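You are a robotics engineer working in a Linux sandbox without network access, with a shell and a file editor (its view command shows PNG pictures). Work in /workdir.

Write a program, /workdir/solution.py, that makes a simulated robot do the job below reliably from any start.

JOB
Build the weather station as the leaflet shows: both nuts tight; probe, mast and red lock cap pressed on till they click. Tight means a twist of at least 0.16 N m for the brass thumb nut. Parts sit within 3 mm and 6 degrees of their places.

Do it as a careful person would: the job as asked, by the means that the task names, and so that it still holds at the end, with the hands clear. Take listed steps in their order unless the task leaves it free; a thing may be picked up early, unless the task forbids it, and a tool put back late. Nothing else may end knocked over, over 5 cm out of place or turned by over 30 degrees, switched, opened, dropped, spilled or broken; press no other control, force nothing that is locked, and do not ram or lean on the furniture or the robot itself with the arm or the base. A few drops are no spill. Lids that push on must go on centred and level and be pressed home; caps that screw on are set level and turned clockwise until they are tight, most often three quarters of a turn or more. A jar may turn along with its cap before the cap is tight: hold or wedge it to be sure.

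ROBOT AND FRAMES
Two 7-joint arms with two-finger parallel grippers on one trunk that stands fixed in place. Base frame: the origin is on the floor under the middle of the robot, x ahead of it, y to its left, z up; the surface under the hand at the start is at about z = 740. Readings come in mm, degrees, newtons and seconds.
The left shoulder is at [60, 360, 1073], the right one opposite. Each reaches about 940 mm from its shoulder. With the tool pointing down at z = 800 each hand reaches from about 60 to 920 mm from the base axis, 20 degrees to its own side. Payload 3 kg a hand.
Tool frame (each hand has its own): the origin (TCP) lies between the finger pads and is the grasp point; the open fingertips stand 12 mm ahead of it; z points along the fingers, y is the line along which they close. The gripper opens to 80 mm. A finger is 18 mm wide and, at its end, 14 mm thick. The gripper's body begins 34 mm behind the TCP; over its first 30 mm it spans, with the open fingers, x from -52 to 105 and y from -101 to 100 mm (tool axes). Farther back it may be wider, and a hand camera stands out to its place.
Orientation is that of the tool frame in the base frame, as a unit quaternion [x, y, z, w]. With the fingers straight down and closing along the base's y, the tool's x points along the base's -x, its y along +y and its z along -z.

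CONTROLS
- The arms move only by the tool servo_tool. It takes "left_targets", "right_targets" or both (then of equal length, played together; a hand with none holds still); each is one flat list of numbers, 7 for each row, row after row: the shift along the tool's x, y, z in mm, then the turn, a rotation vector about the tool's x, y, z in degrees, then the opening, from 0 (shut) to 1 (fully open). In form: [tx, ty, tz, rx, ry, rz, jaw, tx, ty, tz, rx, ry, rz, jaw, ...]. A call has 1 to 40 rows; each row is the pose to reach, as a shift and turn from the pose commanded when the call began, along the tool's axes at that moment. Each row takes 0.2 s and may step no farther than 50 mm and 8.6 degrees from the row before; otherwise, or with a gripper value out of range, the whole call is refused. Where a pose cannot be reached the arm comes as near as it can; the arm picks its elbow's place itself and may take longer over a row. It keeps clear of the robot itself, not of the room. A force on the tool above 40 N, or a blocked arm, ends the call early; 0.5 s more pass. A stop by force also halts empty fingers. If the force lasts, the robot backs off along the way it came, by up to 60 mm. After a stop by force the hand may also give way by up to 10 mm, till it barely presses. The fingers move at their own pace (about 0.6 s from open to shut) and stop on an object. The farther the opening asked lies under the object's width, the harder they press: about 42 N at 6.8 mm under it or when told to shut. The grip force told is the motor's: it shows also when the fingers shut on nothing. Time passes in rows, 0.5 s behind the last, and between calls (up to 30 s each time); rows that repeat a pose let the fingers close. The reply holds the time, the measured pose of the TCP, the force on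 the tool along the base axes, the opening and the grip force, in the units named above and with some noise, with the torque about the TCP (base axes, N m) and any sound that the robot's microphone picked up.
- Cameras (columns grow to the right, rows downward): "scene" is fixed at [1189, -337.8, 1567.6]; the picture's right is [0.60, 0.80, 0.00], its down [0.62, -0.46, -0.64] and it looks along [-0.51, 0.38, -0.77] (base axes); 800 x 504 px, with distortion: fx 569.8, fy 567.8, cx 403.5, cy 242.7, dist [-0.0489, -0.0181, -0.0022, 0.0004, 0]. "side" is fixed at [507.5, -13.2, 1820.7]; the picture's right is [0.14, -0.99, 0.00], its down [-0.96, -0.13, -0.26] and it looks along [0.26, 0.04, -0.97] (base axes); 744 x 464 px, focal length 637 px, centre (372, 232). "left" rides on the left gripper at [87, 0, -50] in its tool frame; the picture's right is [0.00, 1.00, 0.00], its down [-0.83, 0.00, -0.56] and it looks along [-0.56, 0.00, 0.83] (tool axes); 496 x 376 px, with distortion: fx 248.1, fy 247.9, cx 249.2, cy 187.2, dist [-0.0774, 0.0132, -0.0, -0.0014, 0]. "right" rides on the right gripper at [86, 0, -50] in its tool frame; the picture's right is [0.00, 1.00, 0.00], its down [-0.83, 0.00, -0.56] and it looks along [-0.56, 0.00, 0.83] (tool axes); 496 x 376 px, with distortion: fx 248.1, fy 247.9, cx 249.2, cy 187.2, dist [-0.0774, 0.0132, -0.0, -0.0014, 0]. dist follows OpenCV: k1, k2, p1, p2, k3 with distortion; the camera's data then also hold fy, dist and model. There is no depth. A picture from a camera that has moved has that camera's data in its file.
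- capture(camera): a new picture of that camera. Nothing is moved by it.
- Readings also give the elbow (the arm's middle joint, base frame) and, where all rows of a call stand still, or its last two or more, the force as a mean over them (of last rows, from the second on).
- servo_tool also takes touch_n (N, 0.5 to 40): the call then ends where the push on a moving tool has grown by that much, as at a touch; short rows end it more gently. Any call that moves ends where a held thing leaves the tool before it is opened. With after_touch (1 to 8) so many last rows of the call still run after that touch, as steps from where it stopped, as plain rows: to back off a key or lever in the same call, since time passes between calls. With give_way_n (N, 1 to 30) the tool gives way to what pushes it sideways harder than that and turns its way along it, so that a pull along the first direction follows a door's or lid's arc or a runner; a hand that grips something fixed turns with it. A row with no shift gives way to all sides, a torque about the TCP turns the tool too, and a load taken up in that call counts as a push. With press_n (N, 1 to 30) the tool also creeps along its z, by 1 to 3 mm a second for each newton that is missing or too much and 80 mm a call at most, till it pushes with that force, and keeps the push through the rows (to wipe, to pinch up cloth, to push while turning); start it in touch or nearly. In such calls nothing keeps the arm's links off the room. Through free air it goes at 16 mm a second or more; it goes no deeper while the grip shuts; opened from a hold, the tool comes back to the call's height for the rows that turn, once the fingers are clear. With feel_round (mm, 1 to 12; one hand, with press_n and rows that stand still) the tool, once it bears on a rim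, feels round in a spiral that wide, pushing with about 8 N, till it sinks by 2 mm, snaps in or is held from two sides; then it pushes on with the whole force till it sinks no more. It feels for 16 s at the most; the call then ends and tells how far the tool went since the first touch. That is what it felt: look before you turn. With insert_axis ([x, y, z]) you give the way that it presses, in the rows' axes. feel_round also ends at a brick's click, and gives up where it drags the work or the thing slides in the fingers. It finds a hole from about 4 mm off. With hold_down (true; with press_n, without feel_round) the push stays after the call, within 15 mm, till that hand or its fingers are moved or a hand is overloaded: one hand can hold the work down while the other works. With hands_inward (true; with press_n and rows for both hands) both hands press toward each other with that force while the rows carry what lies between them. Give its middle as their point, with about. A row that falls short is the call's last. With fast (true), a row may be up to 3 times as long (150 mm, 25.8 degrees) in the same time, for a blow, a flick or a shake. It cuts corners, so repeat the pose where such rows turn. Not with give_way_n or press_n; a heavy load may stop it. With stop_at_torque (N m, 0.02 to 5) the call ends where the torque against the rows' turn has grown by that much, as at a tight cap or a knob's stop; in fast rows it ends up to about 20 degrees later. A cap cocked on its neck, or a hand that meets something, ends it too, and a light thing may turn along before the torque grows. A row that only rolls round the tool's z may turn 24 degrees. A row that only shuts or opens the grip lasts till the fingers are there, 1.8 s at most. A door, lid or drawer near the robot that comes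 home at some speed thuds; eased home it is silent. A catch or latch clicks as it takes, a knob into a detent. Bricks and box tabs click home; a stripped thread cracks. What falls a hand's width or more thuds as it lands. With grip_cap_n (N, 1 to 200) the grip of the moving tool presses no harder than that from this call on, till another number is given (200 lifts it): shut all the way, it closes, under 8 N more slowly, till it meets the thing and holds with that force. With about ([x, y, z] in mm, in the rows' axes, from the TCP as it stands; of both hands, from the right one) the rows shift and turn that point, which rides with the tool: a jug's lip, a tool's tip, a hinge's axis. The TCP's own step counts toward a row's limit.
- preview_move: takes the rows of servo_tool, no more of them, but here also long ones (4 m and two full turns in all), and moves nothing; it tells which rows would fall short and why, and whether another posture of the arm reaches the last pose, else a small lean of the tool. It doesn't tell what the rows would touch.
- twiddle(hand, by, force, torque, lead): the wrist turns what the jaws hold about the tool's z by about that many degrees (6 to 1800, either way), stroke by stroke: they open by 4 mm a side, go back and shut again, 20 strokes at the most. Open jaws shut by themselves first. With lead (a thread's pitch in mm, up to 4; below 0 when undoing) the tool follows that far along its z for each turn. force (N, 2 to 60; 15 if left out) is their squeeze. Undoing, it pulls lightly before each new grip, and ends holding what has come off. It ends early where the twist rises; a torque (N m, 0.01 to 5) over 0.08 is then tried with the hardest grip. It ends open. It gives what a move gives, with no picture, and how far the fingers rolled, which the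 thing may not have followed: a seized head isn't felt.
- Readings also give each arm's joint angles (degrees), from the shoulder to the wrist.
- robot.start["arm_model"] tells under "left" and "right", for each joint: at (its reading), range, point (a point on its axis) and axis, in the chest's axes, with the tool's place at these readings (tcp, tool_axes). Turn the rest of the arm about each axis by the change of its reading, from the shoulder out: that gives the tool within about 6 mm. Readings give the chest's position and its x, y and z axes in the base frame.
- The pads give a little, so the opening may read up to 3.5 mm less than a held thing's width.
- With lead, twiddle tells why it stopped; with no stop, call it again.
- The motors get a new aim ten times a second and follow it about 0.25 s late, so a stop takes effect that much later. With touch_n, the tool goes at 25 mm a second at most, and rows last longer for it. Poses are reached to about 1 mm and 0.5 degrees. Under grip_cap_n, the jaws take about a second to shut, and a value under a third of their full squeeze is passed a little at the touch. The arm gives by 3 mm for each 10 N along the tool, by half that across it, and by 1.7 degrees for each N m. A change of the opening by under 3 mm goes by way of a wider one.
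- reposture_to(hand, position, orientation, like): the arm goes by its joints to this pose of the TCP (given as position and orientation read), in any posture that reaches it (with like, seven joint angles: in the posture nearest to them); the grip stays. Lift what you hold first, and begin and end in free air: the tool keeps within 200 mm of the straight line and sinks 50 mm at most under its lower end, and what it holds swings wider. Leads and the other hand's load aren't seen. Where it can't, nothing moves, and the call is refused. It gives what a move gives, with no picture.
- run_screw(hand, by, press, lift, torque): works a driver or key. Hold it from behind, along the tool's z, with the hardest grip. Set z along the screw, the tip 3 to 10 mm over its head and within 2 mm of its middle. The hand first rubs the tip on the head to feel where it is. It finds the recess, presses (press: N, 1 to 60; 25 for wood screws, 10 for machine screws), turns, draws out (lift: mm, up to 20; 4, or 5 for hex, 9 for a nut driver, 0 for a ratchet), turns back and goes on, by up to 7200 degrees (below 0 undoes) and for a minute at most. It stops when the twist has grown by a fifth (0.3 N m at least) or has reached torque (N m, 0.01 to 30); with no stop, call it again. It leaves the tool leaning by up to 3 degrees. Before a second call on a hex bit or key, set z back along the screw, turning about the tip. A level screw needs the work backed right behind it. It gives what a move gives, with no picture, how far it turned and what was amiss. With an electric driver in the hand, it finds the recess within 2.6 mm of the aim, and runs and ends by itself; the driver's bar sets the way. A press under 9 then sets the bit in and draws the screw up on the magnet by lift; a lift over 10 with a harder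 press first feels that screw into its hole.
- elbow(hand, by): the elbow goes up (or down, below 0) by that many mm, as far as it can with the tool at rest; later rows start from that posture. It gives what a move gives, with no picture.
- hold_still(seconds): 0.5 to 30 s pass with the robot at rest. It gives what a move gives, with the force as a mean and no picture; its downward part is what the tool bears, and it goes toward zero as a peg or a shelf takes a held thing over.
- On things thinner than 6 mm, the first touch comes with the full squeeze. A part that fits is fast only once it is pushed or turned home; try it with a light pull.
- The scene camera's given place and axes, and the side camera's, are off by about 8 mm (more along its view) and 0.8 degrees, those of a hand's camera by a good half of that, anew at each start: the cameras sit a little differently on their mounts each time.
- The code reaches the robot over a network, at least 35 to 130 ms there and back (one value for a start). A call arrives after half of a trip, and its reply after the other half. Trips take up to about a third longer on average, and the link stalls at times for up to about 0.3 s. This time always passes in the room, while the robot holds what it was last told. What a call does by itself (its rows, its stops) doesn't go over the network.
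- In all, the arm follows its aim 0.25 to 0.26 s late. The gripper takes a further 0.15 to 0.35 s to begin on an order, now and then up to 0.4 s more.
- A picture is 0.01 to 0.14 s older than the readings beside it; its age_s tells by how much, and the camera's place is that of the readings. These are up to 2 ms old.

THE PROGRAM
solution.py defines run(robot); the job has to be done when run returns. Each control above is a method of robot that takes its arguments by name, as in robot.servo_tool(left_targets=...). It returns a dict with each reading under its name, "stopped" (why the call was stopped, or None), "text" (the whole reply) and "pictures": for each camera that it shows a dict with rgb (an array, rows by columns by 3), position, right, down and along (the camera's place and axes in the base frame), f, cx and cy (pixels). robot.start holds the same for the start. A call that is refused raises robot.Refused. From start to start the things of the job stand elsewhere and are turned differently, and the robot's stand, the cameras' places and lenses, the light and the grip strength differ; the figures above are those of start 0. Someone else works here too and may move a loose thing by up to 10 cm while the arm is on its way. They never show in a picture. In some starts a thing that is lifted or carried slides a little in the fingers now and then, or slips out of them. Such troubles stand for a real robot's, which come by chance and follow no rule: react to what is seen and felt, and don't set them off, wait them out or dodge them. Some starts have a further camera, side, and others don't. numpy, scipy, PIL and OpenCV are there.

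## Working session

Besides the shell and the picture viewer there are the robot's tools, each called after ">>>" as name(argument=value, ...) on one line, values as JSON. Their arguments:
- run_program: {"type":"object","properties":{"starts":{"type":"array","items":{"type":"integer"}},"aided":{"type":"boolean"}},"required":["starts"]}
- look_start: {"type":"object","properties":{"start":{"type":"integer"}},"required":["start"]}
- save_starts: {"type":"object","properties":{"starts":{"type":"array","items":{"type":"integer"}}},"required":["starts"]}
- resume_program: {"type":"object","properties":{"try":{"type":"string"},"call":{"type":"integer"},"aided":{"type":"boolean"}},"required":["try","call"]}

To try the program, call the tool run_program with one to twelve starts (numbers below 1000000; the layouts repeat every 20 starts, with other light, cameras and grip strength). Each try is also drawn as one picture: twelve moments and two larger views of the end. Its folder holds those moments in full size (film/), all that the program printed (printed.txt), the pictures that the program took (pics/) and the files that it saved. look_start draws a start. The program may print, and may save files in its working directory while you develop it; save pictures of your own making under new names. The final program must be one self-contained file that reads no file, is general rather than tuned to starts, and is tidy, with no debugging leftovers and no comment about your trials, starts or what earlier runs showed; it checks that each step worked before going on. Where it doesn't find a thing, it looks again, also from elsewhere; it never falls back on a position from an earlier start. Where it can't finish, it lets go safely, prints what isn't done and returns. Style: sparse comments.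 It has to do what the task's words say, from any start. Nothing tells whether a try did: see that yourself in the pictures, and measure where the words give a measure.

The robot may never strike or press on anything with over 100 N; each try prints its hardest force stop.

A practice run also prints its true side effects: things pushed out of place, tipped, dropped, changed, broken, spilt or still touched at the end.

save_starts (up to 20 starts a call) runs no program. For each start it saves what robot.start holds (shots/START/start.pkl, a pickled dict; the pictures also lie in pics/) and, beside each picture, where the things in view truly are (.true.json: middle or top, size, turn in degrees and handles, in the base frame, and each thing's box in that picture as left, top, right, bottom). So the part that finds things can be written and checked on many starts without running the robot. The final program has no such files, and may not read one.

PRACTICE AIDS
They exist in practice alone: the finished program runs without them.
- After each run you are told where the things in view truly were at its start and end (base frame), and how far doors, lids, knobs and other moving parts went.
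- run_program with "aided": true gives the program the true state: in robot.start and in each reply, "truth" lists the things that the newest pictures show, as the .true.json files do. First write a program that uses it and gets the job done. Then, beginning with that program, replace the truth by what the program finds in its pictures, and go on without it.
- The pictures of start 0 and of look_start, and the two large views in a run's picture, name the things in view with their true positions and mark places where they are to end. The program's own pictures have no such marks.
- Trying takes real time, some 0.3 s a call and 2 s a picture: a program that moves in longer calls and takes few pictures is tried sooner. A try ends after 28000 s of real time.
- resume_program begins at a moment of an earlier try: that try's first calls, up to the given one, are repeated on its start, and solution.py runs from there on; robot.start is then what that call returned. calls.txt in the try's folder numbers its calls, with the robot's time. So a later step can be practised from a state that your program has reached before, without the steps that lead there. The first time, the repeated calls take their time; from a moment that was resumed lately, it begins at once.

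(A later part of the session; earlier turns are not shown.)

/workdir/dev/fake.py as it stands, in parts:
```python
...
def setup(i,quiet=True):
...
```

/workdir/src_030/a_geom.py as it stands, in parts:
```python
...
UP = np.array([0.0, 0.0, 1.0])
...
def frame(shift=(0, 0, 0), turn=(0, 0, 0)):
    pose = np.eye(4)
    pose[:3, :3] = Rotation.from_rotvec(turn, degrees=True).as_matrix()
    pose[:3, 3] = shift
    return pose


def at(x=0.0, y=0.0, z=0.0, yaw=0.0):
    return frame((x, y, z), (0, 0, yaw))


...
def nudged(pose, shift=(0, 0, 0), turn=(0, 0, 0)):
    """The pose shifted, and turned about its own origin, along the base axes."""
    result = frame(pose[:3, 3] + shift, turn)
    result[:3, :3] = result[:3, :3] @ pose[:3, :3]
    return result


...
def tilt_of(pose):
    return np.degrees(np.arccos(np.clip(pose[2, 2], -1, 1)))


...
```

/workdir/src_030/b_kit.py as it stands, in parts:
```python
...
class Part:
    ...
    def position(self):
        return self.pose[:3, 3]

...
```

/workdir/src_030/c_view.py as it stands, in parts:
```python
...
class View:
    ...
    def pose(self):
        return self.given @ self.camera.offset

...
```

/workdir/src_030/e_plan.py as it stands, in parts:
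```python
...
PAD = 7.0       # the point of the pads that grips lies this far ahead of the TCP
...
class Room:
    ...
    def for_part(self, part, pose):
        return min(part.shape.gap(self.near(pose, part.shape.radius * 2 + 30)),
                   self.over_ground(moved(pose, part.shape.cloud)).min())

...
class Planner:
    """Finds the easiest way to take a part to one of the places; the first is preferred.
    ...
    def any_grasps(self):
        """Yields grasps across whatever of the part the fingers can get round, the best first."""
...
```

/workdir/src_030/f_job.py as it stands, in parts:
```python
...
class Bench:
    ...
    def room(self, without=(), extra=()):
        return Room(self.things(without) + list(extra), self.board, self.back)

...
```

```bash
cd /workdir && sed -n '1,200p' src/b_kit.py | grep -n -A14 "'foot'" | head -70; grep -n -B1 -A12 "^FINGER\|^PALM" src/b_kit.py | head -60; python3 dev/feel2.py cup 030 | cut -c1-330
```

```text
26:    'foot': Shape(
27-        [Solid(np.vstack([rounded(149, 84.4, 9.6, z) for z in (0, 14)]), 'green', drawn=False),
28-         Solid(lathe((7.9, 14), (7.9, 28)))]
29-        + [Solid(lathe((2.9, 30), (2.9, ROD_TOP - 1), (1.8, ROD_TOP), x=x)) for x in RODS]
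30-        + [Solid(lathe((6.5, 14), (6.5, 30), x=x), drawn=False) for x in RODS],
31-        [rounded(148.6, 84.2, 9.4, 14), circle(3.3, 28)]),
32-    'plate': Shape([Solid(louvre(), 'white')] + [Solid(lathe((7, 12), (7, 17), x=x), drawn=False) for x in RODS],
33-                   [circle(12.8, z) for z in (0, 12)] + [circle(3.7, z, x) for x in RODS for z in (0, 17)]),
34-    'roof': Shape([Solid(louvre(), 'teal')],
35-                  [circle(radius, z, x) for radius, x in ((5.1, 0), (3.6, -SPAN), (3.6, SPAN)) for z in (0, 12)]),
36-    'nut': Shape([Solid(lathe((11.2, 4.2), (11.2, 13.3)), 'brass'), Solid(lathe((7.4, 0), (7.4, 4.2)), 'brass')],
37-                 [circle(*ring) for ring in ((11.15, 13.3), (3.85, 13.3), (11.15, 4.2), (7.35, 0), (3.5, 0))]),
38-    'probe': Shape([Solid(lathe((7.5, 19.6), (7.5, 39.7), (4.9, 44)), 'brass'),
39-                    Solid(lathe((7.6, 0), (7.6, 19.6)), 'black'),
40-                    Solid(lathe((1.75, -12), (1.75, 0)))]),
--
70:COUNT = {'roof': 1, 'plate': 5, 'foot': 1, 'hub': 1, 'cup': 3, 'cap': 1, 'bearing': 1, 'probe': 1, 'mast': 1, 'nut': 2}
71:PERIOD = {'foot': 180, 'plate': 180, 'roof': 180, 'hub': 120, 'cup': 360}     # the others are round
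72-
73-# The likeness from which on a part counts as seen; small and dark parts show fewer of their edges.
74:SURE = dict.fromkeys(COUNT, 0.3) | {'plate': 0.38, 'roof': 0.38, 'hub': 0.36, 'foot': 0.27, 'cup': 0.24, 'bearing': 0.19}
75-
76-# Each colour is a measure of log(red / green), log(green / blue) and log brightness, taken
77-# relative to the mat, with the least value that a part of that colour shows.
78-COLOURS = {
79-    'white': (lambda a, b, v: v - 2 * np.maximum(b - 0.15, 0) - 2 * np.abs(a - 0.05), -0.9),
80-    'teal': (lambda a, b, v: -a, 0.3),
81-    'green': (lambda a, b, v: 4 * np.maximum(0.2 - np.abs(a + 0.2), 0), 0.1),
82-    'brass': (lambda a, b, v: b - 2 * np.maximum(a - 0.45, 0) + 2 * np.maximum(v - 0.5, 0), 0.25),
83-    'seal': (lambda a, b, v: a - b, 0.08),
84-    'red': (lambda a, b, v: a - b, 0.4),
85-    'orange': (lambda a, b, v: a + b / 2, 0.4),
86-    'black': (lambda a, b, v: -v, 0.2),
87-    'steel': (lambda a, b, v: 2 * np.minimum(a, 0.2) + np.minimum(-v, 0.5) - np.maximum(b - 0.4, 0), -0.6),
88-    'wood': (lambda a, b, v: a + b, 0.2),
90-
91:FINGER = Shape([Solid(box((-9, 9), (0, 14), (-6, 12)), drawn=False),
92-                Solid(np.vstack([box((-9, 9), (9, 15.5), (-6,)), box((-10.5, 10.5), (18, 26.5), (-23, -36))]),
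93-                      drawn=False)])
94:PALM = Shape([Solid(np.vstack([box((-20, 20), (-101, 101), (-34,)), box((-27, 27), (-103, 103), (-67,)),
95-                               box((-32, 32), (-103, 103), (-105,))]), drawn=False),
96-              Solid(box((-52, -20), (-17, 17), (-45, -80)), drawn=False),
97-              Solid(box((72, 105), (-15, 15), (-34, -66)), drawn=False),
98-              Solid(np.vstack([box((25, 35), (-8, 8), (-78, -92)), box((80, 95), (-8, 8), (-55, -68))]), drawn=False),
99-              Solid(lathe((50, -100), (55, -260)), drawn=False)])
100-
101-
102-def finger_poses(tool, opening):
103-    return [tool @ at(0, opening / 2), tool @ at(0, -opening / 2, 0, 180)]
104-
105-
106-def hand_parts(tool, opening):
61 cup h12.9 t4! h1.3 
61 cup h13.5 t4! h11.0 t7! h10.7 FEEL(6s F1,1,2 SANK [2.4, -1.5, -10.4]) h-0.1 
61 cup h13.0 t4! h-0.3 
63 cup h12.9 t4 h0.2 
63 cup h13.0 t4 h-1.7 
63 cup h13.3 t4 h0.0 
64 cup h15.0 t4 h0.1 
64 cup h13.3 t4 h-0.2 
64 cup h14.2 t4! h8.3 t7!F0,-3,2 h8.0 FEEL(3s F0,-0,2 SANK [0.1, -1.4, -10.0]) h-2.0 
65 cup h12.7 t4! h10.5 t7 h0.8 
65 cup h13.3 t4 h-1.1 
65 cup h13.0 t4 h-1.4 
66 cup h13.5 t4! h9.2 t7 h-0.6 
66 cup h13.9 t4! h-0.4 
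66 cup h13.7 t4 h-1.2 
67 cup h13.0 t4F-1,1,3 h-0.2 
67 cup h13.0 t4 h-0.9 
67 cup h12.1 t4! h7.4 t7 h-0.3 
68 cup h11.9 t4! h9.9 t7 h-0.2 
68 cup h13.3 t4! h10.2 t7! h9.8 FEEL(17s F-0,-4,7  [1.4, 0.1, -0.5]) h9.0 h8.9 t8 h12.3 t4! h9.9 t7!F-1,-1,3 h9.7 FEEL(17s F1,-4,7  [-0.4, 0.6, -0.3]) h9.2 h9.1 t8 h12.8 t4! h10.5 t7! h10.4 FEEL(17s F-1,-1,9  [1.4, 1.1, -0.4]) h9.5 t8 h12.7 t4! h10.3 t7! h10.2 FEEL(17s F-2,-1,8  [-0.6, -2.7, -0.8]) h9.3 t8 TROUBLE the cup does n
68 cup h12.3 t4 h-0.6 
68 cup h13.2 t4 h-0.7 
69 cup h14.1 t4! h10.5 t7 h0.8 
69 cup h14.9 t4 h-1.6 
69 cup h13.6 t4! h8.3 t7! h8.1 FEEL(7s F-1,1,2 SANK [-1.4, -3.1, -11.3]) h-3.4 
70 cup h13.8 t4! h11.7 t7! h10.4 t7 h0.7 
70 cup h13.1 t4 h0.1 
70 cup h13.0 t4! h6.9 t7!F1,1,4 h6.6 FEEL(5s F-0,0,1 SANK [-2.0, -2.0, -8.9]) h-2.6 
71 cup h12.6 t4 h-0.1 
71 cup h12.5 t4 h-0.6 
71 cup h13.8 t4! h7.9 t7 h-1.2 
72 cup h13.4 t4! h-0.4 
72 cup h12.5 t4! h5.1 t7F-3,-2,2 h0.0 
72 cup h11.9 t4! h8.6 t7! h8.2 FEEL(3s F0,-0,-1 SANK [-1.2, 0.9, -7.9]) h0.2 
```

```bash
cd /workdir && sed -n "985,998p" runs/030_start62/log.txt | sed 's/ head pan.*//' | cut -c1-200; sed -n "76,90p" runs/030_start62/log.txt | sed 's/ head pan.*//' | cut -c1-200; n=$(grep -n "^DONE cup" runs/030_start68/log.txt | sed -n 1p | cut -d: -f1); sed -n "$((n-6)),\$p" runs/030_start68/log.txt | grep -v "^  *[0-9.]* [lr] \|^    \|^height" | cut -c1-150 | head -120
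```

```text
=== plan probe [760.61 -32.48 768.73] 90
direct left lean 42 lift 4.46 yaw -180 90 release 0 cost 47.87
aside right 15.21 [ 655.13 -190.26  755.73]
  1133.2 l 16  [589.4 340.5 1020.7] e[-0.6 0.5 0.7] r0.2 F[0.1 0.5 -0.9] Mz-0.05 op79.9 el358 q25,0,-23,126,0,54,2
  1137.3 r 17  [768.6 -41.3 822.4] e[0.7 -0.4 0.2] r0.1 F[-0.1 -0.3 0.0] Mz0.00 op31.0 el-234 q26,70,-13,44,30,75,61
  pic 167 right drift 1.22
track probe 1 [(0.65), (0.65)] [0.03 0.16 0.  ] 0.26
  1140.0 r 3 touch=8 [767.9 -40.5 777.4] e[0.3 -0.1 0.3] r0.2 F[0.6 -0.2 0.9] Mz-0.02 op31.3 el-233 q25,76,-12,39,30,74,61
  1141.6 r 3  [767.9 -40.8 777.4] e[0.3 -0.4 0.3] r0.1 F[-0.1 -1.3 -0.1] Mz0.04 op1.9 el-238 q25,76,-12,39,30,74,61
TROUBLE the probe is not between the fingers
  1143.1 r 3  [767.9 -40.8 777.4] e[0.3 -0.4 0.3] r0.1 F[-0.7 0.0 -1.0] Mz0.01 op10.1 el-238 q25,76,-12,40,30,74,61
  1147.5 r 18  [590.6 -340.2 1021.0] e[0.6 -0.2 1.0] r0.1 F[-0.2 -1.1 -0.2] Mz-0.01 op10.1 el-356 q27,0,-25,126,0,54,2
  1152.3 l 21  [740.8 15.0 878.4] e[-0.1 1.4 0.5] r0.3 F[-0.1 -0.2 0.1] Mz0.02 op79.9 el208 q30,55,-3,62,-5,66,-64
  pic 168 left drift 0.79
=== plan probe [840.86 -84.93 762.07] 0
direct right lean 36 lift 0.00 yaw 75 90 release 0 cost 33.56
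  83.3 l 14  [591.9 341.3 1020.2] e[1.9 1.3 0.2] r0.2 F[0.5 0.1 0.2] Mz-0.01 op26.0 el359 q-15,1,17,126,-0,54,2
  87.1 r 16  [838.9 -83.4 845.1] e[2.0 0.5 -1.1] r0.2 F[-0.2 -0.1 -0.3] Mz-0.01 op31.0 el-252 q20,57,1,72,-47,28,73
  pic 13 right drift 1.12
track probe 1 [(0.69), (0.69)] [ 0.64 -0.28  0.  ] 0.00
  89.8 r 3 touch=8 [836.0 -84.1 801.0] e[-0.9 0.2 -0.6] r0.2 F[0.6 0.3 -0.7] Mz0.01 op31.0 el-246 q21,62,-1,69,-48,26,76
  90.8 r 2  [836.4 -83.9 801.3] e[-1.7 0.4 -0.5] r0.2 F[0.0 0.5 -0.7] Mz-0.01 op31.0 el-251 q21,62,-1,69,-48,26,75
  91.7 r 2  [837.6 -84.4 801.5] e[-1.4 0.1 -0.2] r0.2 F[0.1 -0.3 0.6] Mz0.00 op31.0 el-247 q21,62,-1,69,-48,26,75
  93.3 r 3  [837.6 -84.4 801.6] e[-1.4 0.1 -0.1] r0.2 F[0.6 -0.4 0.9] Mz0.02 op13.7 el-247 q21,62,-1,69,-48,26,75
hold [20.05  0.   34.3 ] planned [19.69  0.   34.1 ]
  94.7 r 4  [837.7 -84.7 831.5] e[-1.3 -0.2 -0.2] r0.1 F[-0.3 0.3 -0.1] Mz0.03 op13.7 el-251 q20,59,-0,71,-47,27,74
  97.9 r 19  [755.5 35.7 927.5] e[3.4 -7.9 77.9] r1.0 F[-0.1 0.6 -0.4] Mz-0.01 op0.0 el-231 q25,44,7,84,-50,29,69 #13: the held thing left the tool
TROUBLE the probe slipped out of the fingers
  99.6 r 3  [755.7 35.5 927.4] e[0.2 -0.2 -0.1] r0.1 F[0.1 -0.6 0.0] Mz-0.01 op8.0 el-231 q25,44,7,84,-50,29,69
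  pic 55 right drift 0.89
track foot 14 [(0.37), (0.37)] [-0.06  0.39  0.  ] -0.10
track hub 2 [(0.22), (0.24)] [0.95 0.02 0.  ] 0.00
placed cup 0.18 [-0.08 -1.   -0.29] 5.00 0.00
DONE cup

=== plan cup [ 840.88 -247.05  766.71] 2
direct right lean -12 lift 1.53 yaw 180 180 release 0 cost 59.32
  pic 56 right drift 1.77
track cup 1 [(0.28), (0.33)] [-0.81  1.22  0.  ] 0.26
hold [-2.1  -0.   16.27] planned [-2.07 -0.   16.81]
  pic 57 right drift 1.86
check_hold [(0.52), (0.43), (0.34)] [0.67 0.05 0.52] [-0. -0.  0.]
track foot 14 [(0.39), (0.41)] [ 0.05 -0.48  0.  ] 0.00
track hub 2 [(0.19), (0.43)] [-0.25  0.5  -0.  ] 16.64
rotor 0.45 [757.31  56.68 923.6 ] [-4.67  1.26 57.1 ] 137.00
TROUBLE the cup does not go on
  pic 58 right drift 1.56
check_hold [(0.43), (0.39), (0.24)] [-0.07  0.07 -0.05] [ 0. -0. -0.]
  pic 59 right drift 1.75
  pic 60 right drift 0.43
  pic 61 right drift 0.95
track foot 14 [(0.66), (0.67)] [0.71 0.01 0.  ] -0.10
track hub 2 [0, 0] [0. 0. 0.] 0.00
search cup [ 842.22 -275.78  748.71] 0.39 [ 842.52 -276.25  772.69] gone []
  pic 62 right drift 1.72
  pic 63 right drift 0.40
  pic 64 right drift 0.93
close cup 0.37 [ 842.36 -276.31  772.69] [-0.   -0.03  1.  ]

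=== plan cup [ 840.11 -246.76  766.71] 2
direct right lean 24 lift 3.00 yaw 180 180 release 0 cost 87.13
  pic 65 right drift 0.87
track cup 1 [(0.51), (0.5)] [-0.6   0.03 -0.  ] 0.63
hold [ 4.79  0.   17.23] planned [ 4.76  0.   17.47]
  pic 66 right drift 0.95
check_hold [(0.51), (0.49), (0.38)] [-0.61  0.1  -0.6 ] [-0. -0. -0.]
track foot 14 [(0.4), (0.4)] [-0.53 -0.03  0.  ] 0.00
track hub 2 [(0.1), (0.34)] [-0.58 -0.07 -0.  ] -67.56
  pic 67 right drift 0.95
check_hold [(0.51), (0.49), (0.35)] [-0.01  0.05 -0.01] [-0.  0.  0.]
track foot 14 [(0.43), (0.44)] [0.35 0.2  0.  ] -0.32
track hub 2 [(0.1), (0.33)] [-0.68 -0.16  0.  ] -64.08
  pic 68 right drift 1.03
  pic 69 right drift 0.59
track foot 14 [(0.33), (0.33)] [-1.18  0.01  0.  ] 0.53
track foot 14 [(0.33), (0.33)] [-1.18  0.01  0.  ] 0.53
  pic 70 right drift 1.09
check_hold [(0.5), (0.46), (0.38)] [0.05 0.   0.05] [-0.  0. -0.]
track foot 14 [(0.38), (0.4)] [-0.03  0.2   0.  ] 0.45
track hub 2 [(0.09), (0.36)] [-0.02 -0.14 -0.  ] -59.64
  pic 71 right drift 1.00
check_hold [(0.48), (0.46), (0.35)] [-0.04 -0.01 -0.04] [-0. -0. -0.]
track foot 14 [(0.37), (0.42)] [0.88 0.   0.  ] -1.24
track hub 2 [(0.1), (0.36)] [-0.9   0.02  0.  ] -67.90
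rotor 0.37 [756.58  57.19 923.56] [-0.45  4.56 57.12] 69.10
TROUBLE the cup does not go on
  pic 72 right drift 0.84
check_hold [(0.55), (0.53), (0.4)] [0.25 0.04 0.25] [-0. -0. -0.]
  pic 73 right drift 1.61
  pic 74 right drift 0.42
  pic 75 right drift 1.21
track foot 14 [(0.79), (0.8)] [ 0.36 -0.14  0.  ] 0.27
track hub 2 [0, 0] [0. 0. 0.] 0.00
search cup [ 842.32 -275.84  748.71] 0.38 [ 842.51 -275.42  772.69] gone []
  pic 76 right drift 1.77
  pic 77 right drift 0.68
  pic 78 right drift 0.93
close cup 0.35 [ 842.43 -275.42  772.69] [-0.   -0.03  1.  ]

=== plan cup [ 840.09 -245.87  766.71] 2
direct right lean 6 lift 0.00 yaw 180 180 release 0 cost 47.82
  pic 79 right drift 0.88
track cup 1 [(0.36), (0.37)] [-0.33  0.01  0.  ] 0.31
hold [ 0.86 -0.   14.7 ] planned [ 0.89 -0.   15.45]
  pic 80 right drift 0.51
check_hold [(0.53), (0.56), (0.48)] [-0.2   0.01  0.31] [-0.  -1.7 -0. ]
track foot 14 [(0.39), (0.41)] [-0.66 -0.25  0.  ] 0.00
track hub 2 [0, (0.45)] [ 1.64  0.09 -0.  ] 41.03
rotor 0.53 [757.69  57.13 923.88] [-4.23  4.04 57.  ] 109.30
  pic 81 right drift 1.17
track foot 15 [(0.41), (0.41)] [-0.37 -0.05  0.  ] 1.31
track hub 3 [(0.42), (0.4)] [ 0.04 -0.04 -0.  ] 0.00
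rotor 0.43 [757.55  57.22 924.  ] [-5.67 -3.06 56.94] 120.50
placed cup 0.40 [ 0.28 -0.45 -0.17] 4.10 -0.60
DONE cup

=== plan cup [ 669.9  -245.38  766.71] 2
direct right lean -12 lift 0.00 yaw 180 180 release 0 cost 35.47
  pic 82 right drift 1.70
track cup 1 [(0.32), (0.32)] [0.26 0.91 0.  ] -0.20
hold [-2.02 -0.   16.08] planned [-1.77 -0.   15.31]
  pic 83 right drift 1.88
check_hold [(0.53), (0.53), (0.43)] [0.09 0.08 0.07] [-0.  0.  0.]
track foot 15 [(0.41), (0.38)] [0.72 0.16 0.  ] 0.00
track hub 3 [(0.45), (0.44)] [-0.23 -0.32  0.  ] 0.00
rotor 0.49 [757.97  57.41 923.56] [-5.58 -4.49 56.85] 120.20
  pic 84 right drift 2.02
track foot 16 [(0.41), (0.41)] [0.23 0.1  0.  ] -0.97
track hub 4 [(0.4), (0.42)] [-0.81 -0.58 -0.  ] 0.00
rotor 0.45 [756.94  56.61 922.51] [ 0.95 -0.16 57.29] 120.70
placed cup 0.54 [ 0.07 -0.02 -0.08] 0.90 -0.50
DONE cup

=== plan cap [666.19 -94.48 748.71] 0
direct left lean 0 lift 1.50 yaw 15 -75 release 0 cost 4.93
  pic 85 left drift 0.73
track cap 1 [(0.58), (0.58)] [-0.07 -0.07  0.  ] 0.00
hold [ 0.24 -0.   27.08] planned [ 0.  -0.  27.5]
  pic 86 left drift 0.66
check_hold [(0.63), (0.59), (0.45)] [-0.26  0.18 -0.3 ] [ 0. -0.  0.]
track foot 16 [(0.32), (0.33)] [-0.43  0.28  0.  ] 0.00
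track hub 4 [(0.33), (0.35)] [ 0.51 -0.61  0.  ] 0.00
  pic 87 left drift 0.70
track foot 17 [(0.34), (0.34)] [ 0.39 -0.21  0.  ] 0.27
track hub 4 [(0.36), (0.37)] [ 0.27 -0.3   0.  ] 0.00
rotor 0.37 [757.07  56.27 922.94] [ 0.47  0.78 57.29] 120.60
placed cap 0.44 [-0.29  0.7   0.13] 0.70 0.10
DONE cap
```

```bash
cd /workdir && cat dev/ov.py; grep -n "calibrat\|TROUBLE\|refined" runs/030_start66/log.txt | cut -c1-260; grep -n -A32 "^def calibrate" src/c_view.py
```

```text
# ov.py scale run:n ... : overlays
exec(open('/workdir/dev/h.py').read())
sc=float(sys.argv[1]); ims=[]
for a in sys.argv[2:]:
    run,n=a.split(':')[:2]; v,s=state(run,int(n)); mode=a.split(':')[2] if a.count(':')>1 else 'b'
    ps=s['built']+s['held']+(s['loose'] if 'l' in mode else [])
    if 'n' in mode: ims.append(cv2.resize((255*(v.raw[...,::-1]/255.)**0.7).astype(np.uint8),None,fx=sc,fy=sc,interpolation=cv2.INTER_CUBIC)); continue
    ims.append(draw(v,ps,ps+s['holders'],sc,25,full='f' in mode,gamma=0.75))
sheet(ims)
28:TROUBLE the camera could not be calibrated
56:calibrated left [ 0.65 -4.11  4.85  0.29 -0.43 -0.26 -0.41 -0.56 -0.2 ] 748.13
57:  refined [('plate', (0.75)), ('plate', (0.65)), ('plate', (0.68)), ('foot', (0.54)), ('bearing', (0.24)), ('nut', (0.51)), ('nut', (0.45)), ('roof', (0.74)), ('plate', (0.73)), ('plate', (0.63))]
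82:calibrated right [  1.53  -2.58 -11.5   -0.03  -0.16   0.47  -0.89   0.67   0.67] 748.13
83:  refined [('foot', (0.6)), ('hub', (0.6)), ('cap', (0.69)), ('bearing', (0.4)), ('probe', (0.51)), ('mast', (0.38)), ('nut', (0.5)), ('nut', (0.43)), ('cup', (0.33)), ('cup', (0.39))]
245:def calibrate(camera, views, parts, rise):
246-    """Corrects the camera's mount from views of the same parts; returns the change in their height."""
247-    sightings = []
248-    for view, (i, part) in itertools.product(views, enumerate(parts)):
249-        trial = Part(part.kind, part.pose)
250-        if view.sees(part.middle[None])[0] and hunt([view], [trial], lattice(20)) > 0.35:
251-            sightings.append((view, i, part.middle, view.project(trial.middle)))
252-    if len(sightings) < 8:
253-        raise Trouble('too few parts in view to calibrate the camera')
254-
255-    def misses(x):
256-        camera.correct(np.r_[x[:3], np.zeros(6)])
257-        shifts = np.c_[x[4:].reshape(-1, 2), np.full(len(parts), x[3] * rise / 8)]
258-        return np.concatenate([view.project(middle + shifts[i]) - pixel for view, i, middle, pixel in sightings]
259-                              + [x / 8])
260-
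261-    height = parts[0].position[2]
262-    x = least_squares(misses, np.zeros(4 + 2 * len(parts)), loss='soft_l1').x
263-    x = least_squares(misses, x, loss='cauchy').x
264-    camera.correct(np.r_[x[:3], np.zeros(6)])
265-    for part, shift in zip(parts, x[4:].reshape(-1, 2)):
266-        part.pose = nudged(part.pose, (*shift, x[3] * rise / 8))
267-    share = fit(views, [Body([part], FLAT * 5) for part in parts], parts, (4, 3, 2, 1.5, 1.5), camera, rise)
268-    if share < 0.5:
269-        raise Trouble('the camera could not be calibrated')
270-    return parts[0].position[2] - height
271-
272-
273-def evidence(views, parts, things=(), by_colour=True):
274-    """How many pixels of the parts' outlines the pictures bear out, and how many are in sight."""
275-    matched = length = 0.0
276-    tints = {}
277-    for view, part in itertools.product(views, parts):
```

```bash
cd /workdir/dev && grep -n "def sheet" -A8 h.py | head -14; python3 ov.py 1.25 030_start68:54 030_start68:55 030_start68:57 030_start68:66 030_start68:67 030_start68:80; cd ..; n=$(grep -n "^DONE cup" runs/030_start68/log.txt | sed -n 1p | cut -d: -f1); sed -n "$((n-22)),$((n+42))p" runs/030_start68/log.txt | grep -v "^    \|^height" | sed 's/ head pan.*//' | cut -c1-170
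```

```text
47:def sheet(ims,out='/tmp/a.png',W=1600):
48-    x=y=h=0; pos=[]
49-    for i in ims:
50-        if x+i.shape[1]>W: x=0;y+=h+2;h=0
51-        pos.append((x,y)); x+=i.shape[1]+2; h=max(h,i.shape[0])
52-    o=np.zeros((y+h,max(p[0]+i.shape[1] for p,i in zip(pos,ims)),3),np.uint8)
53-    for (x,y),i in zip(pos,ims): o[y:y+i.shape[0],x:x+i.shape[1]]=i
54-    cv2.imwrite(out,o)
55-def cal0():
  683.1 r 33  [740.0 65.7 984.7] e[-0.1 -0.9 0.4] r0.3 F[-0.2 -0.2 -0.2] Mz0.00 op10.8 el-169 q44,55,-20,51,6,70,61
  pic 54 right drift 0.92
check_hold [(0.57), (0.6), (0.52)] [ 0.17  0.31 -0.18] [0.   1.15 0.  ]
track foot 13 [(0.55), (0.55)] [ 0.05 -0.18  0.  ] 0.00
track hub 1 [(0.53), (0.53)] [ 0.49 -0.67 -0.  ] 0.00
rotor 0.53 [757.49  56.26 923.37] [ 0.33 -0.03 57.3 ] 120.00
  684.9 r 3  [740.8 65.6 964.1] e[0.3 -0.5 -0.9] r0.2 F[-0.3 -0.3 -0.1] Mz0.01 op10.8 el-164 q45,55,-20,54,5,66,62
  685.9 r 3 touch=4 [740.7 65.8 962.1] e[0.2 -0.3 9.7] r0.2 F[-0.6 0.0 -0.2] Mz0.03 op10.8 el-164 q45,55,-20,54,5,66,62 #3: TOUCH
  687.5 r 5 touch=7 [741.0 67.6 952.0] e[0.5 1.5 0.6] r0.2 F[-0.2 0.4 1.6] Mz-0.01 op10.8 el-163 q45,56,-20,54,5,66,62
  689.1 r 3  [741.0 67.6 952.0] e[0.5 1.5 0.6] r0.3 F[0.2 0.2 0.9] Mz0.02 op26.9 el-163 q45,56,-20,54,5,66,62
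  691.0 r 7  [741.1 65.1 1001.8] e[0.6 -1.0 0.4] r0.2 F[0.2 -0.4 -0.5] Mz0.00 op26.9 el-168 q44,54,-20,50,4,71,61
  pic 55 right drift 0.89
track foot 14 [(0.37), (0.37)] [-0.06  0.39  0.  ] -0.10
track hub 2 [(0.22), (0.24)] [0.95 0.02 0.  ] 0.00
placed cup 0.18 [-0.08 -1.   -0.29] 5.00 0.00
DONE cup

=== plan cup [ 840.88 -247.05  766.71] 2
direct right lean -12 lift 1.53 yaw 180 180 release 0 cost 59.32
  697.5 r 25  [839.9 -246.8 830.7] e[-1.0 -0.6 2.1] r0.2 F[-0.3 0.2 -0.4] Mz0.00 op28.1 el-299 q12,67,-3,48,-8,68,-76
  pic 56 right drift 1.77
track cup 1 [(0.28), (0.33)] [-0.81  1.22  0.  ] 0.26
  700.2 r 3 touch=8 [840.0 -244.1 782.9] e[-0.4 0.7 -0.1] r0.2 F[-0.4 -0.4 0.0] Mz-0.01 op28.1 el-298 q12,73,-2,43,-8,66,-75
  701.2 r 2  [840.1 -244.1 783.2] e[-0.3 1.3 -0.4] r0.2 F[-0.4 -0.3 -1.0] Mz0.01 op28.1 el-298 q12,73,-2,43,-8,66,-75
  702.8 r 3  [839.9 -245.1 783.1] e[-0.5 0.3 -0.5] r0.2 F[0.3 -0.4 1.3] Mz0.01 op11.0 el-302 q12,73,-2,44,-8,66,-75
hold [-2.1  -0.   16.27] planned [-2.07 -0.   16.81]
  704.1 r 4  [839.9 -245.4 813.5] e[-0.5 0.0 -0.1] r0.3 F[-0.3 -0.4 -0.8] Mz0.04 op11.0 el-299 q12,69,-2,46,-8,67,-75
  711.5 r 33  [772.2 64.8 984.3] e[1.5 -0.7 -0.1] r0.4 F[0.9 0.4 0.5] Mz0.01 op11.0 el-222 q21,58,21,47,-20,66,-173
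  pic 57 right drift 1.86
check_hold [(0.52), (0.43), (0.34)] [0.67 0.05 0.52] [-0. -0.  0.]
track foot 14 [(0.39), (0.41)] [ 0.05 -0.48  0.  ] 0.00
track hub 2 [(0.19), (0.43)] [-0.25  0.5  -0.  ] 16.64
rotor 0.45 [757.31  56.68 923.6 ] [-4.67  1.26 57.1 ] 137.00
TROUBLE the cup does not go on
  713.6 r 3  [772.1 64.8 984.3] e[1.4 -0.7 -0.1] r0.4 F[-0.1 -0.3 0.3] Mz-0.01 op11.0 el-222 q21,58,21,47,-20,66,-173
  719.7 r 27  [841.6 -245.3 806.7] e[0.7 0.2 -1.8] r0.4 F[0.7 -1.2 0.3] Mz0.00 op11.0 el-298 q11,70,-1,44,-10,67,-75
  pic 58 right drift 1.56
check_hold [(0.43), (0.39), (0.24)] [-0.07  0.07 -0.05] [ 0. -0. -0.]
  720.9 r 2  [841.4 -246.1 799.5] e[0.6 -0.4 0.4] r0.3 F[0.7 -0.2 0.0] Mz-0.04 op11.0 el-302 q11,71,-1,44,-10,67,-75
  721.8 r 2  [841.3 -246.0 799.4] e[0.8 -0.7 0.3] r0.4 F[-1.3 -0.3 0.4] Mz0.01 op11.0 el-302 q11,71,-1,44,-10,67,-75
  723.0 r 5 touch=3 [841.7 -245.1 794.1] e[1.2 0.1 11.8] r0.4 F[0.1 0.1 -0.4] Mz0.03 op11.0 el-299 q11,72,-1,43,-10,67,-75 #3: TOUCH
  727.2 r 5 press=8 feel_=3 [839.8 -244.8 783.1] e[-0.7 0.5 -10.8] r0.3 F[0.7 -0.4 1.8] Mz0.00 op11.0 el-299 q11,73,-1,43,-10,66,-75 went: [-1.8, 0.2, -10.9] #5: SANK
  728.5 r 3  [839.8 -244.8 783.1] e[0.0 0.0 0.0] r0.0 F[0.1 0.8 -0.1] Mz0.02 op19.1 el-299 q11,73,-1,43,-10,66,-75
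  729.5 r 2  [840.6 -242.0 826.3] e[0.8 2.8 -1.8] r0.2 F[0.4 0.5 -0.3] Mz-0.02 op19.1 el-299 q11,68,-1,46,-10,69,-75
  732.6 r 8  [845.1 -297.4 883.5] e[1.9 -2.0 1.0] r0.2 F[0.2 0.1 0.1] Mz-0.02 op80.2 el-327 q6,60,1,53,-10,68,-85
  pic 59 right drift 1.75
  736.1 r 14  [814.2 -286.4 902.0] e[-1.0 -1.5 1.5] r0.2 F[0.8 -0.6 -0.5] Mz0.00 op80.2 el-320 q10,57,-7,53,4,78,-15
  pic 60 right drift 0.43
  740.0 r 16  [823.1 -243.7 876.9] e[-0.7 -1.2 -1.6] r0.3 F[-0.4 0.0 -0.7] Mz0.03 op80.2 el-283 q19,56,-17,63,16,63,62
  pic 61 right drift 0.95
track foot 14 [(0.66), (0.67)] [0.71 0.01 0.  ] -0.10
track hub 2 [0, 0] [0. 0. 0.] 0.00
```

View /tmp/a.png

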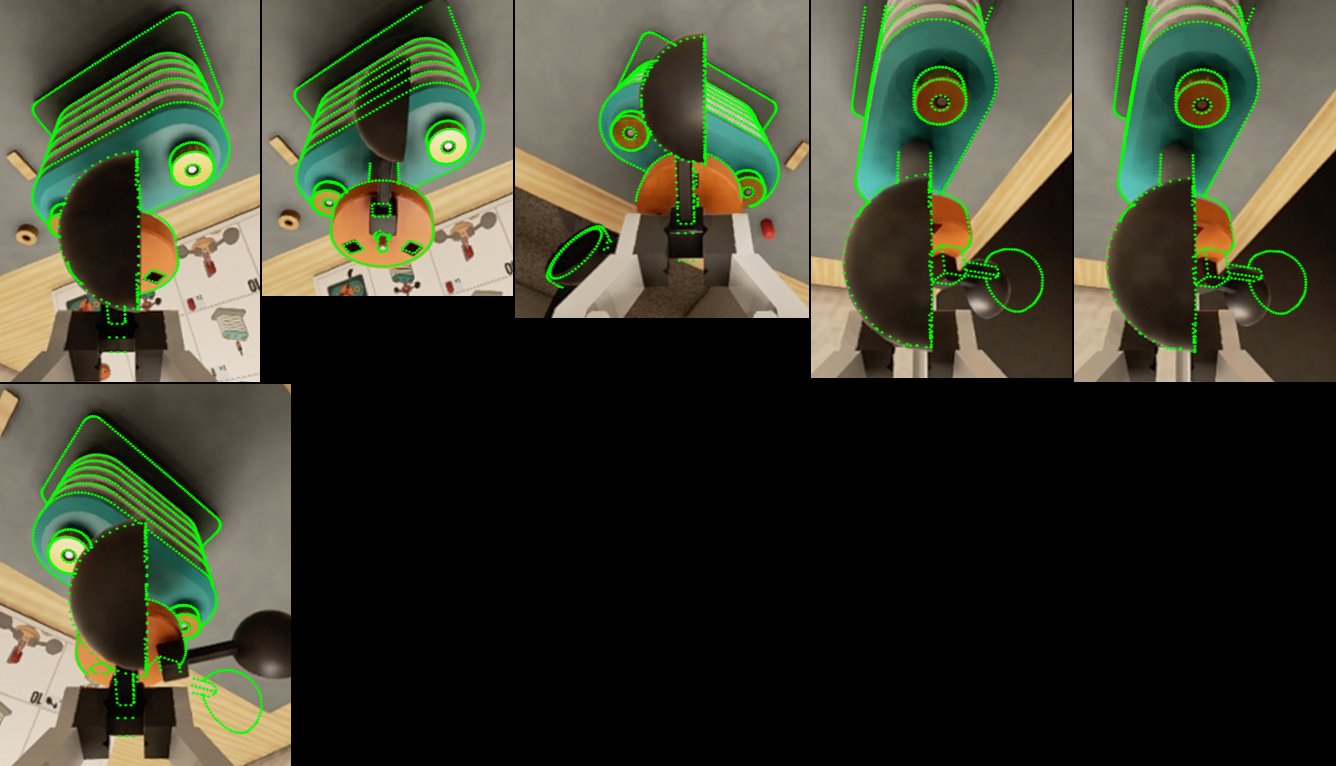

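```bash
cd /workdir && for f in runs/02[68]_*/log.txt runs/030_*/log.txt; do echo -n "${f:5:12} "; grep "^track hub [234]\|^placed cup" $f | sed 's/track hub \([0-9]\) \[(*\([-0-9.]*\))*, (*\([-0-9.]*\))*\] \[.*\] \(.*\)/h\1:\2,\3@\4/; s/placed cup \([0-9.]*\).*/P\1 |/' | sed 's/@0.00//' | head -14 | tr '\n' ' '; echo; done
```

```text
026_start42/ h2:0.24,0.41@3.08 P0.50 | h2:0.37,0.37@-0.00 h3:0.41,0.41 P0.49 | h3:0.51,0.52 h4:0.45,0.47 P0.51 | h4:0.31,0.39 h4:0.38,0.37 
026_start43/ h2:0.46,0.45 P0.53 | h2:0.38,0.38 h3:0.43,0.43 P0.49 | h3:0.51,0.48 h4:0.4,0.45 P0.50 | h4:0.3,0.31 h4:0.3,0.32 
026_start44/ h2:0.39,0.39 P0.47 | h2:0.36,0.37 h3:0.43,0.43 P0.46 | h3:0.51,0.49 h4:0.45,0.45 P0.46 | h4:0.34,0.38 h4:0.34,0.35 
026_start45/ h2:0.47,0.46 P0.53 | h2:0.39,0.41 h3:0.42,0.41 P0.45 | h3:0.46,0.5 h4:0.42,0.44 P0.50 | h4:0.3,0.32 h4:0.34,0.35 
026_start48/ h2:0.42,0.42 P0.51 | h2:0.35,0.38 h3:0.39,0.38 P0.53 | h3:0.53,0.54 h4:0.45,0.45 P0.55 | h4:0.39,0.36 h4:0.41,0.38 
026_start50/ h2:0.39,0.37 P0.46 | h2:0.27,0.43@-35.99 h3:0.43,0.45 P0.48 | h3:0,0 h3:0.31,0.33 h4:0.26,0.31 P0.53 | h4:0.34,0.39 h4:0.33,0.34 
028_start51/ h2:0.31,0.47@1.07 P0.49 | h2:0.35,0.38 h3:0.39,0.39 P0.42 | h3:0.31,0.47@-1.59 h4:0.01,0.09@-135.81 P0.06 | h4:0.02,0.06 P0.02 | h3:0.0,0.05 h4:0.02,0.08 h3:0,0 h3:-0.02,0.05 
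028_start52/ h2:0.29,0.31 P0.28 | h2:0.39,0.4 h3:0.15,0.45@5.56 P0.56 | h3:0.45,0.44 h4:0.42,0.42 P0.50 | h4:0.34,0.37 h4:0.39,0.4 
028_start53/ h2:0.3,0.31 P0.27 | h2:0.31,0.37 h3:0.23,0.38@1.78 P0.56 | h3:0.43,0.44 h4:0.41,0.42 P0.48 | h4:0.38,0.38 h4:0.38,0.4 
028_start54/ h2:0.42,0.4 P0.52 | h2:0.47,0.45 h3:0.4,0.4 P0.51 | h3:0.4,0.4 h4:0.43,0.44 P0.49 | h4:0.34,0.36 h4:0.36,0.39 
028_start55/ h2:0.37,0.42 P0.49 | h2:0.39,0.38 h3:0.4,0.4 P0.53 | h3:0.42,0.42 h4:0.43,0.44 P0.57 | h4:0.33,0.33 h4:0.33,0.35 
028_start56/ h2:0.41,0.42 P0.50 | h2:0.42,0.44 h3:0.45,0.45 P0.50 | h3:0.42,0.39 h4:0.44,0.44 P0.49 | h4:0.32,0.32 h4:0.34,0.32 
028_start57/ h2:0.31,0.42@0.66 P0.43 | h2:0.43,0.44 h3:0.43,0.43 P0.52 | h3:0.46,0.47 h4:0.44,0.44 P0.42 | h4:0.38,0.37 h4:0.38,0.4 
028_start58/ h2:0.27,0.27 P0.25 | h2:0.34,0 h3:0.41,0.43 P0.51 | h3:0,0 h3:0.41,0.43 h4:0.4,0.4 P0.42 | h4:0.36,0.36 h4:0.4,0.4 
028_start59/ h2:0.35,0.43@-0.94 P0.45 | h2:0.38,0.39 h3:0.42,0.42 P0.49 | h3:0.51,0.5 h4:0.44,0.45 P0.45 | h4:0.33,0.34 h4:0.32,0.34 
028_start60/ h2:0.23,0.23 P0.17 | h2:0.4,0.38 h3:0.22,0.39@3.65 P0.50 | h3:0.35,0.36 h4:0.25,0.39@120.49 P0.58 | h4:0.25,0.32 h4:0.2,0.37@-118.85 
030_start61/ h2:0,0 P0.40 | h2:0.34,0 h2:0.23,0.34@3.31 h3:0.23,0.35@-3.06 P0.36 | h3:0.3,0.24@-0.00 h4:0.39,0.39 P0.30 | h4:0.37,0.41 h4:0.42,0.42 
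030_start62/ 
030_start63/ h2:0.35,0.35 P0.48 | h2:0.4,0.45 h3:0.45,0.45 P0.53 | h3:0.4,0.44 h4:0.43,0.44 P0.53 | h4:0.33,0.35 h4:0.32,0.34 
030_start64/ h2:0.43,0.43 P0.48 | h2:0.38,0.38 h3:0.38,0.38 P0.48 | h3:0.49,0.46 h4:0.47,0.47 P0.53 | h4:0.29,0.37@-120.05 h4:0.4,0.41 
030_start65/ h2:0.42,0.42 P0.50 | h2:0.35,0.34 h3:0.41,0.41 P0.49 | h3:0,0 h3:0.44,0.51 h4:0.45,0.45 P0.49 | h4:0.28,0.38@-120.33 h4:0.36,0.4 
030_start66/ h2:0.45,0.46 P0.54 | h2:0.39,0.4 h3:0.19,0.43@3.58 P0.49 | h3:0.4,0.4 h4:0.39,0.39 P0.47 | h4:0.3,0.31 h4:0.34,0.34 
030_start67/ h2:0.46,0.46 P0.48 | h2:0.46,0.42 h3:0.41,0.44@-0.00 P0.52 | h3:0.44,0.44 h4:0.43,0.43 P0.48 | h4:0.37,0.39 h4:0.4,0.4 
030_start68/ h2:0.22,0.24 P0.18 | h2:0.19,0.43@16.64 h2:0,0 h2:0.1,0.34@-67.56 h2:0.1,0.33@-64.08 h2:0.09,0.36@-59.64 h2:0.1,0.36@-67.90 h2:0,0 h2:0,0.45@41.03 h3:0.42,0.4 P0.40 | h3:0.45,0.44 h4:0.4,0.42 
030_start69/ h2:0.25,0.37@3.52 P0.47 | h2:0.4,0.39 h3:0.39,0.39 P0.49 | h3:0.4,0.47 h4:0.41,0.44 P0.45 | h4:0.29,0.35 h4:0.33,0.35 
030_start70/ h2:0.29,0.31 P0.28 | h2:0.33,0.32 h3:0.43,0.43 P0.50 | h3:0.34,0.35 h4:0.25,0.38@-2.03 P0.50 | h4:0.35,0.35 h4:0.39,0.43 
030_start71/ h2:0.41,0.44 P0.47 | h2:0.34,0.37 h3:0.39,0.42 P0.51 | h3:0.54,0.51 h4:0.46,0.46 P0.49 | h4:0.33,0.32 h4:0.32,0.31 
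030_start72/ h2:0.2,0.41@-1.56 P0.47 | h2:0,0 h2:0,0 h2:0.37,0.39 h3:0.46,0.46 P0.48 | h3:0,0 h3:0.31,0.29 h4:0.26,0.27 P0.47 | h4:0.21,0.34@120.18 h4:0.28,0.38@0.97 
```

```bash
cd /workdir/dev && sed -n 1,46p h.py; cat t17.py | head -50; grep -n "middles" -B2 -A3 ../src/a_geom.py ../src/b_kit.py | head -40; grep -n "^ROD_TOP\|^SPAN\|^RODS" ../src/*.py
```

```text
import os; os.environ["OMP_NUM_THREADS"]=os.environ["OPENBLAS_NUM_THREADS"]="1"
import sys,json,glob,pickle,os,time
import numpy as np,cv2
np.set_printoptions(precision=2,suppress=True,linewidth=200)
for _f in sorted(glob.glob('/workdir/src/*.py')): exec(compile(open(_f).read(),_f,'exec'))
def loadpic(f):
    d=json.load(open(f[:-4]+'.json')); d['rgb']=cv2.imread(f)[...,::-1].copy(); return d
def start(i): return pickle.load(open(f'/workdir/shots/{i%20}/start.pkl','rb'))
def truth(i):
    out=[]
    for f in sorted(glob.glob(f'/workdir/shots/{i%20}/pics/*.true.json')):
        for t in json.load(open(f))['things']:
            if not any(t['name']==o['name'] and t['centre']==o['centre'] for o in out): out.append(t)
    return out
KIND={'station foot':('foot',69.5),'louvre plate':('plate',8),'shield roof':('roof',6),'rotor bearing':('bearing',3),'rotor hub':('hub',6),'wind cup':('cup',6),'humidity probe':('probe',16),'brass thumb nut':('nut',6),'rotor mast':('mast',30),'lock cap':('cap',12)}
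def true_parts(i):
    out=[]
    for t in truth(i):
        if t['name'] not in KIND: continue
        k,h=KIND[t['name']]; T=at(*t['centre'],t['yaw'])@at(0,0,-h)
        if k=='foot': T[2,3]=749
        if k=='cup': T=T@at(-29,-3,0)@frame(turn=(0,2,0))
        out.append(Part(k,T))
    return out
def cams(i):
    s=start(i); out={}
    for h in ('left','right'):
        T=frame(s[h+'_position']); T[:3,:3]=Rotation.from_quat(s[h+'_orientation']).as_matrix()
        out[h]=Camera(inv(T)@camera_pose(s['pictures'][h]))
    return out
def views(run,cam,opening=80):
    out={}
    for f in sorted(glob.glob(f'/workdir/runs/{run}/pics/*.png')):
        n=os.path.basename(f)[:-4]; h=n.split('_')[1]
        if h in cam:
            p=loadpic(f); v=View(p,cam[h],camera_pose(p)@inv(cam[h].mount),opening); v.raw=p['rgb']; v.hand=h; v.name=n; out[n]=v
    return out
def draw(v,parts,things=(),sc=4,pad=12,full=False,gamma=0.6,extra=None):
    P=[v.outline(p,things)[0] for p in parts]+([extra] if extra is not None else [])
    uv=v.project(np.vstack(P))
    if full or len(uv)==0: lo,hi=np.zeros(2,int),v.size
    else: lo=np.maximum(uv.min(0)-pad,0).astype(int); hi=np.minimum(uv.max(0)+pad,v.size).astype(int)
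    im=cv2.resize(v.raw[lo[1]:hi[1],lo[0]:hi[0],::-1],None,fx=sc,fy=sc,interpolation=cv2.INTER_CUBIC)
    im=(255*(im/255.)**gamma).astype(np.uint8)
    for p in (uv-lo+.5)*sc-.5: cv2.circle(im,tuple(np.round(p*16).astype(int).tolist()),int(10+2*sc),(0,255,0),-1,cv2.LINE_AA,4)
    return im
from fake import *
import h
msgs=[]
h.say=lambda *a: msgs.append(' '.join(f'{x:.0f}' if isinstance(x,float) else str(x) for x in a)) if a[0] in('direct','TROUBLE','handover','aside','carry','STRAIN') else 0
_s=h.say
import os
def _v(*a):
    _s(*a)
    if a[0] in('direct','TROUBLE','handover','aside','carry','STRAIN') and os.environ.get('V'): print('   ',round(time.time()-T0),msgs[-1][:150],flush=True)
h.say=_v; T0=time.time()
h.hunt=h.fit=h.likeness=lambda *a,**k:0
kinds=sys.argv[1].split(','); N=int(sys.argv[2]); rng=np.random.default_rng(int(sys.argv[3]) if len(sys.argv)>3 else 0)
r,b=setup(0); r.check=False
b.retrieve=lambda *a:0
mount=b.mount; done=set()
def test(kind,base,places,entry):
    if kind in kinds and kind not in done:
        done.add(kind)
        part=min((p for p in b.loose if p.kind==kind),key=lambda p:norm(p.position-base.position)); home=part.pose
        others=[p for p in b.loose if p.kind==kind and p is not part]
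        for p in others: b.loose.remove(p); b.holders.append(p)
        for n in range(N):
            rests=resting_poses(kind); k=n%len(rests)
            while True:
                s=rng.uniform(); xy=(home[:2,3]*s+b.built[0].position[:2]*(1-s))+rng.normal(0,45,2)
                part.pose=at(*xy,749,rng.uniform(0,360))@rests[k]; part.pose=tidy_pose(part)
                if not overlaps(part,b.things([part])) and b.room([part]).for_part(part,nudged(part.pose,.5*UP))>0.2 and xy[0]<890 and xy[0]>615: break
            if n<int(os.environ.get('FROM',0)): continue
            t=time.time(); r.check=True; r.worst=(99,''); r.unreach=0; r.eases=0; r.strain=(0,); msgs.clear(); p0=part.middle
            try:
                mount(kind,base,places,entry); q=b.built.pop(); b.loose.append(q)
            except Stuck as e: msgs.append('STUCK '+str(e)); b.left.load=b.right.load=None
            print(kind,k,p0[:2].round(),[m[:95 if m[0] in 'hS' else 42] for i,m in enumerate(msgs) if i+1==len(msgs) or not msgs[i+1].startswith('aside')][:6],'worst',r.worst[0],r.worst[-1],'unreach',r.unreach,'eases',r.eases,'strain',float(r.strain[0]),r.strain[1:] if r.strain[0]>1.5 else '','cpu',round(time.time()-t),flush=True)
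            r.check=False
        part.pose=home
        for p in others: b.loose.append(p); b.holders.remove(p)
        if done==set(kinds): sys.exit()
    return mount(kind,base,places,entry)
b.mount=test
for k in b.build(): pass
../src/a_geom.py-177-        self.middle = (self.cloud.min(0) + self.cloud.max(0)) / 2
../src/a_geom.py-178-        self.radius = norm(self.cloud - self.middle, axis=1).max()
../src/a_geom.py:179:        self.middles = np.array([s.middle for s in solids])
../src/a_geom.py-180-        self.radii = np.array([s.radius for s in solids])
../src/a_geom.py-181-        self.edges = np.vstack([s.edges for s in solids])
../src/a_geom.py-182-        self.creases = creased & (np.abs((self.edges[:, 7:10] * self.edges[:, 10:]).sum(1)) < 0.01)
--
../src/a_geom.py-192-        hidden = np.zeros(len(points), bool)
../src/a_geom.py-193-        sight = points - eye
../src/a_geom.py:194:        towards = self.middles - eye
../src/a_geom.py-195-        aside = (towards ** 2).sum(1) - (sight @ towards.T) ** 2 / (sight ** 2).sum(1)[:, None]
../src/a_geom.py-196-        for solid, near in zip(self.solids, (aside < (self.radii + 2) ** 2).T):
../src/a_geom.py-197-            if near.any():
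../src/b_kit.py:4:SPAN = 42.0         # rods, either side of the foot's middle
../src/b_kit.py:5:ROD_TOP = 139.0
../src/b_kit.py:7:RODS = (-SPAN, SPAN)
```

```bash
cd /workdir/dev && cat > t60.py <<'EOF'
from fake import *
import h
h.say=lambda *a:0
r,b=setup(0); r.check=False
foot=b.built[0]; foot.pose=nudged(foot.pose,(-30,0,0))
part=[p for p in b.loose if p.kind=='probe'][0]
rng=np.random.default_rng(1)
def pose_at(x,y,yaw): return at(foot.position[0]+x,foot.position[1]+y,foot.position[2]+21.7,yaw)@frame(turn=(0,90,0))@at(z=-16)
poses=[(7.5,-28.5,163)]
while len(poses)<int(sys.argv[1]):
    c=(rng.uniform(-30,30),rng.uniform(-65,65),rng.uniform(0,360))
    if b.room([part]).for_part(part,nudged(pose_at(*c),1.5*UP))>0.3: poses.append(c)
for c in poses:
    part.pose=pose_at(*c); t=time.time()
    pl=Planner(b.arms,part,[foot.pose@at(z=28)],b.room(),b.room([part]))
    g=next(pl.any_grasps(),None)
    if g:
        T=part.pose@g.pose; pad=(g.pose@at(z=PAD))[:3,3]
        print(np.round(c),g.arm.side,'w',round(g.width,1),'spare',g.spare,'pad',pad.round(1),'lean',round(180-tilt_of(T)),'along',round(abs(g.pose[2,1]),2),'cpu',round(time.time()-t),flush=True)
    else: print(np.round(c),None,'cpu',round(time.time()-t),flush=True)
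EOF
timeout 200 python3 t60.py 16
```

```text
[  8. -28. 163.] None cpu 5
[ 27. -24. 152.] None cpu 3
[ 20. -12. 198.] None cpu 5
[-18. -31. 270.] None cpu 5
[ 28.  29. 195.] left w 5.5 spare 8 pad [ -2.   -2.6 -13.5] lean 15 along 0.45 cpu 4
[ 17.  15. 330.] None cpu 5
[-21.  42. 246.] left w 15.0 spare 16 pad [-3.  -1.8 -5.5] lean 27 along 0.24 cpu 2
[ 17. -40. 289.] right w 15.3 spare 16 pad [-1.8 -0.  35.6] lean 18 along 0.02 cpu 1
[-19. -54. 308.] right w 15.3 spare 16 pad [-0.6  0.1 39.5] lean 18 along 0.04 cpu 1
[ 24. -10. 212.] None cpu 4
[ 20. -57. 297.] right w 20.0 spare 16 pad [ 1.7 -2.6 37.7] lean 36 along 0.46 cpu 1
[-20. -16. 114.] None cpu 6
[ 14.  20. 155.] None cpu 4
[ 22.  17. 292.] None cpu 3
[ 30. -33.  92.] right w 10.0 spare 16 pad [-1.8  3.1 -9.7] lean 18 along 0.04 cpu 1
[-26. -31. 275.] left w 24.3 spare 16 pad [-1.8 -3.1 34.3] lean 18 along 0.57 cpu 3
```

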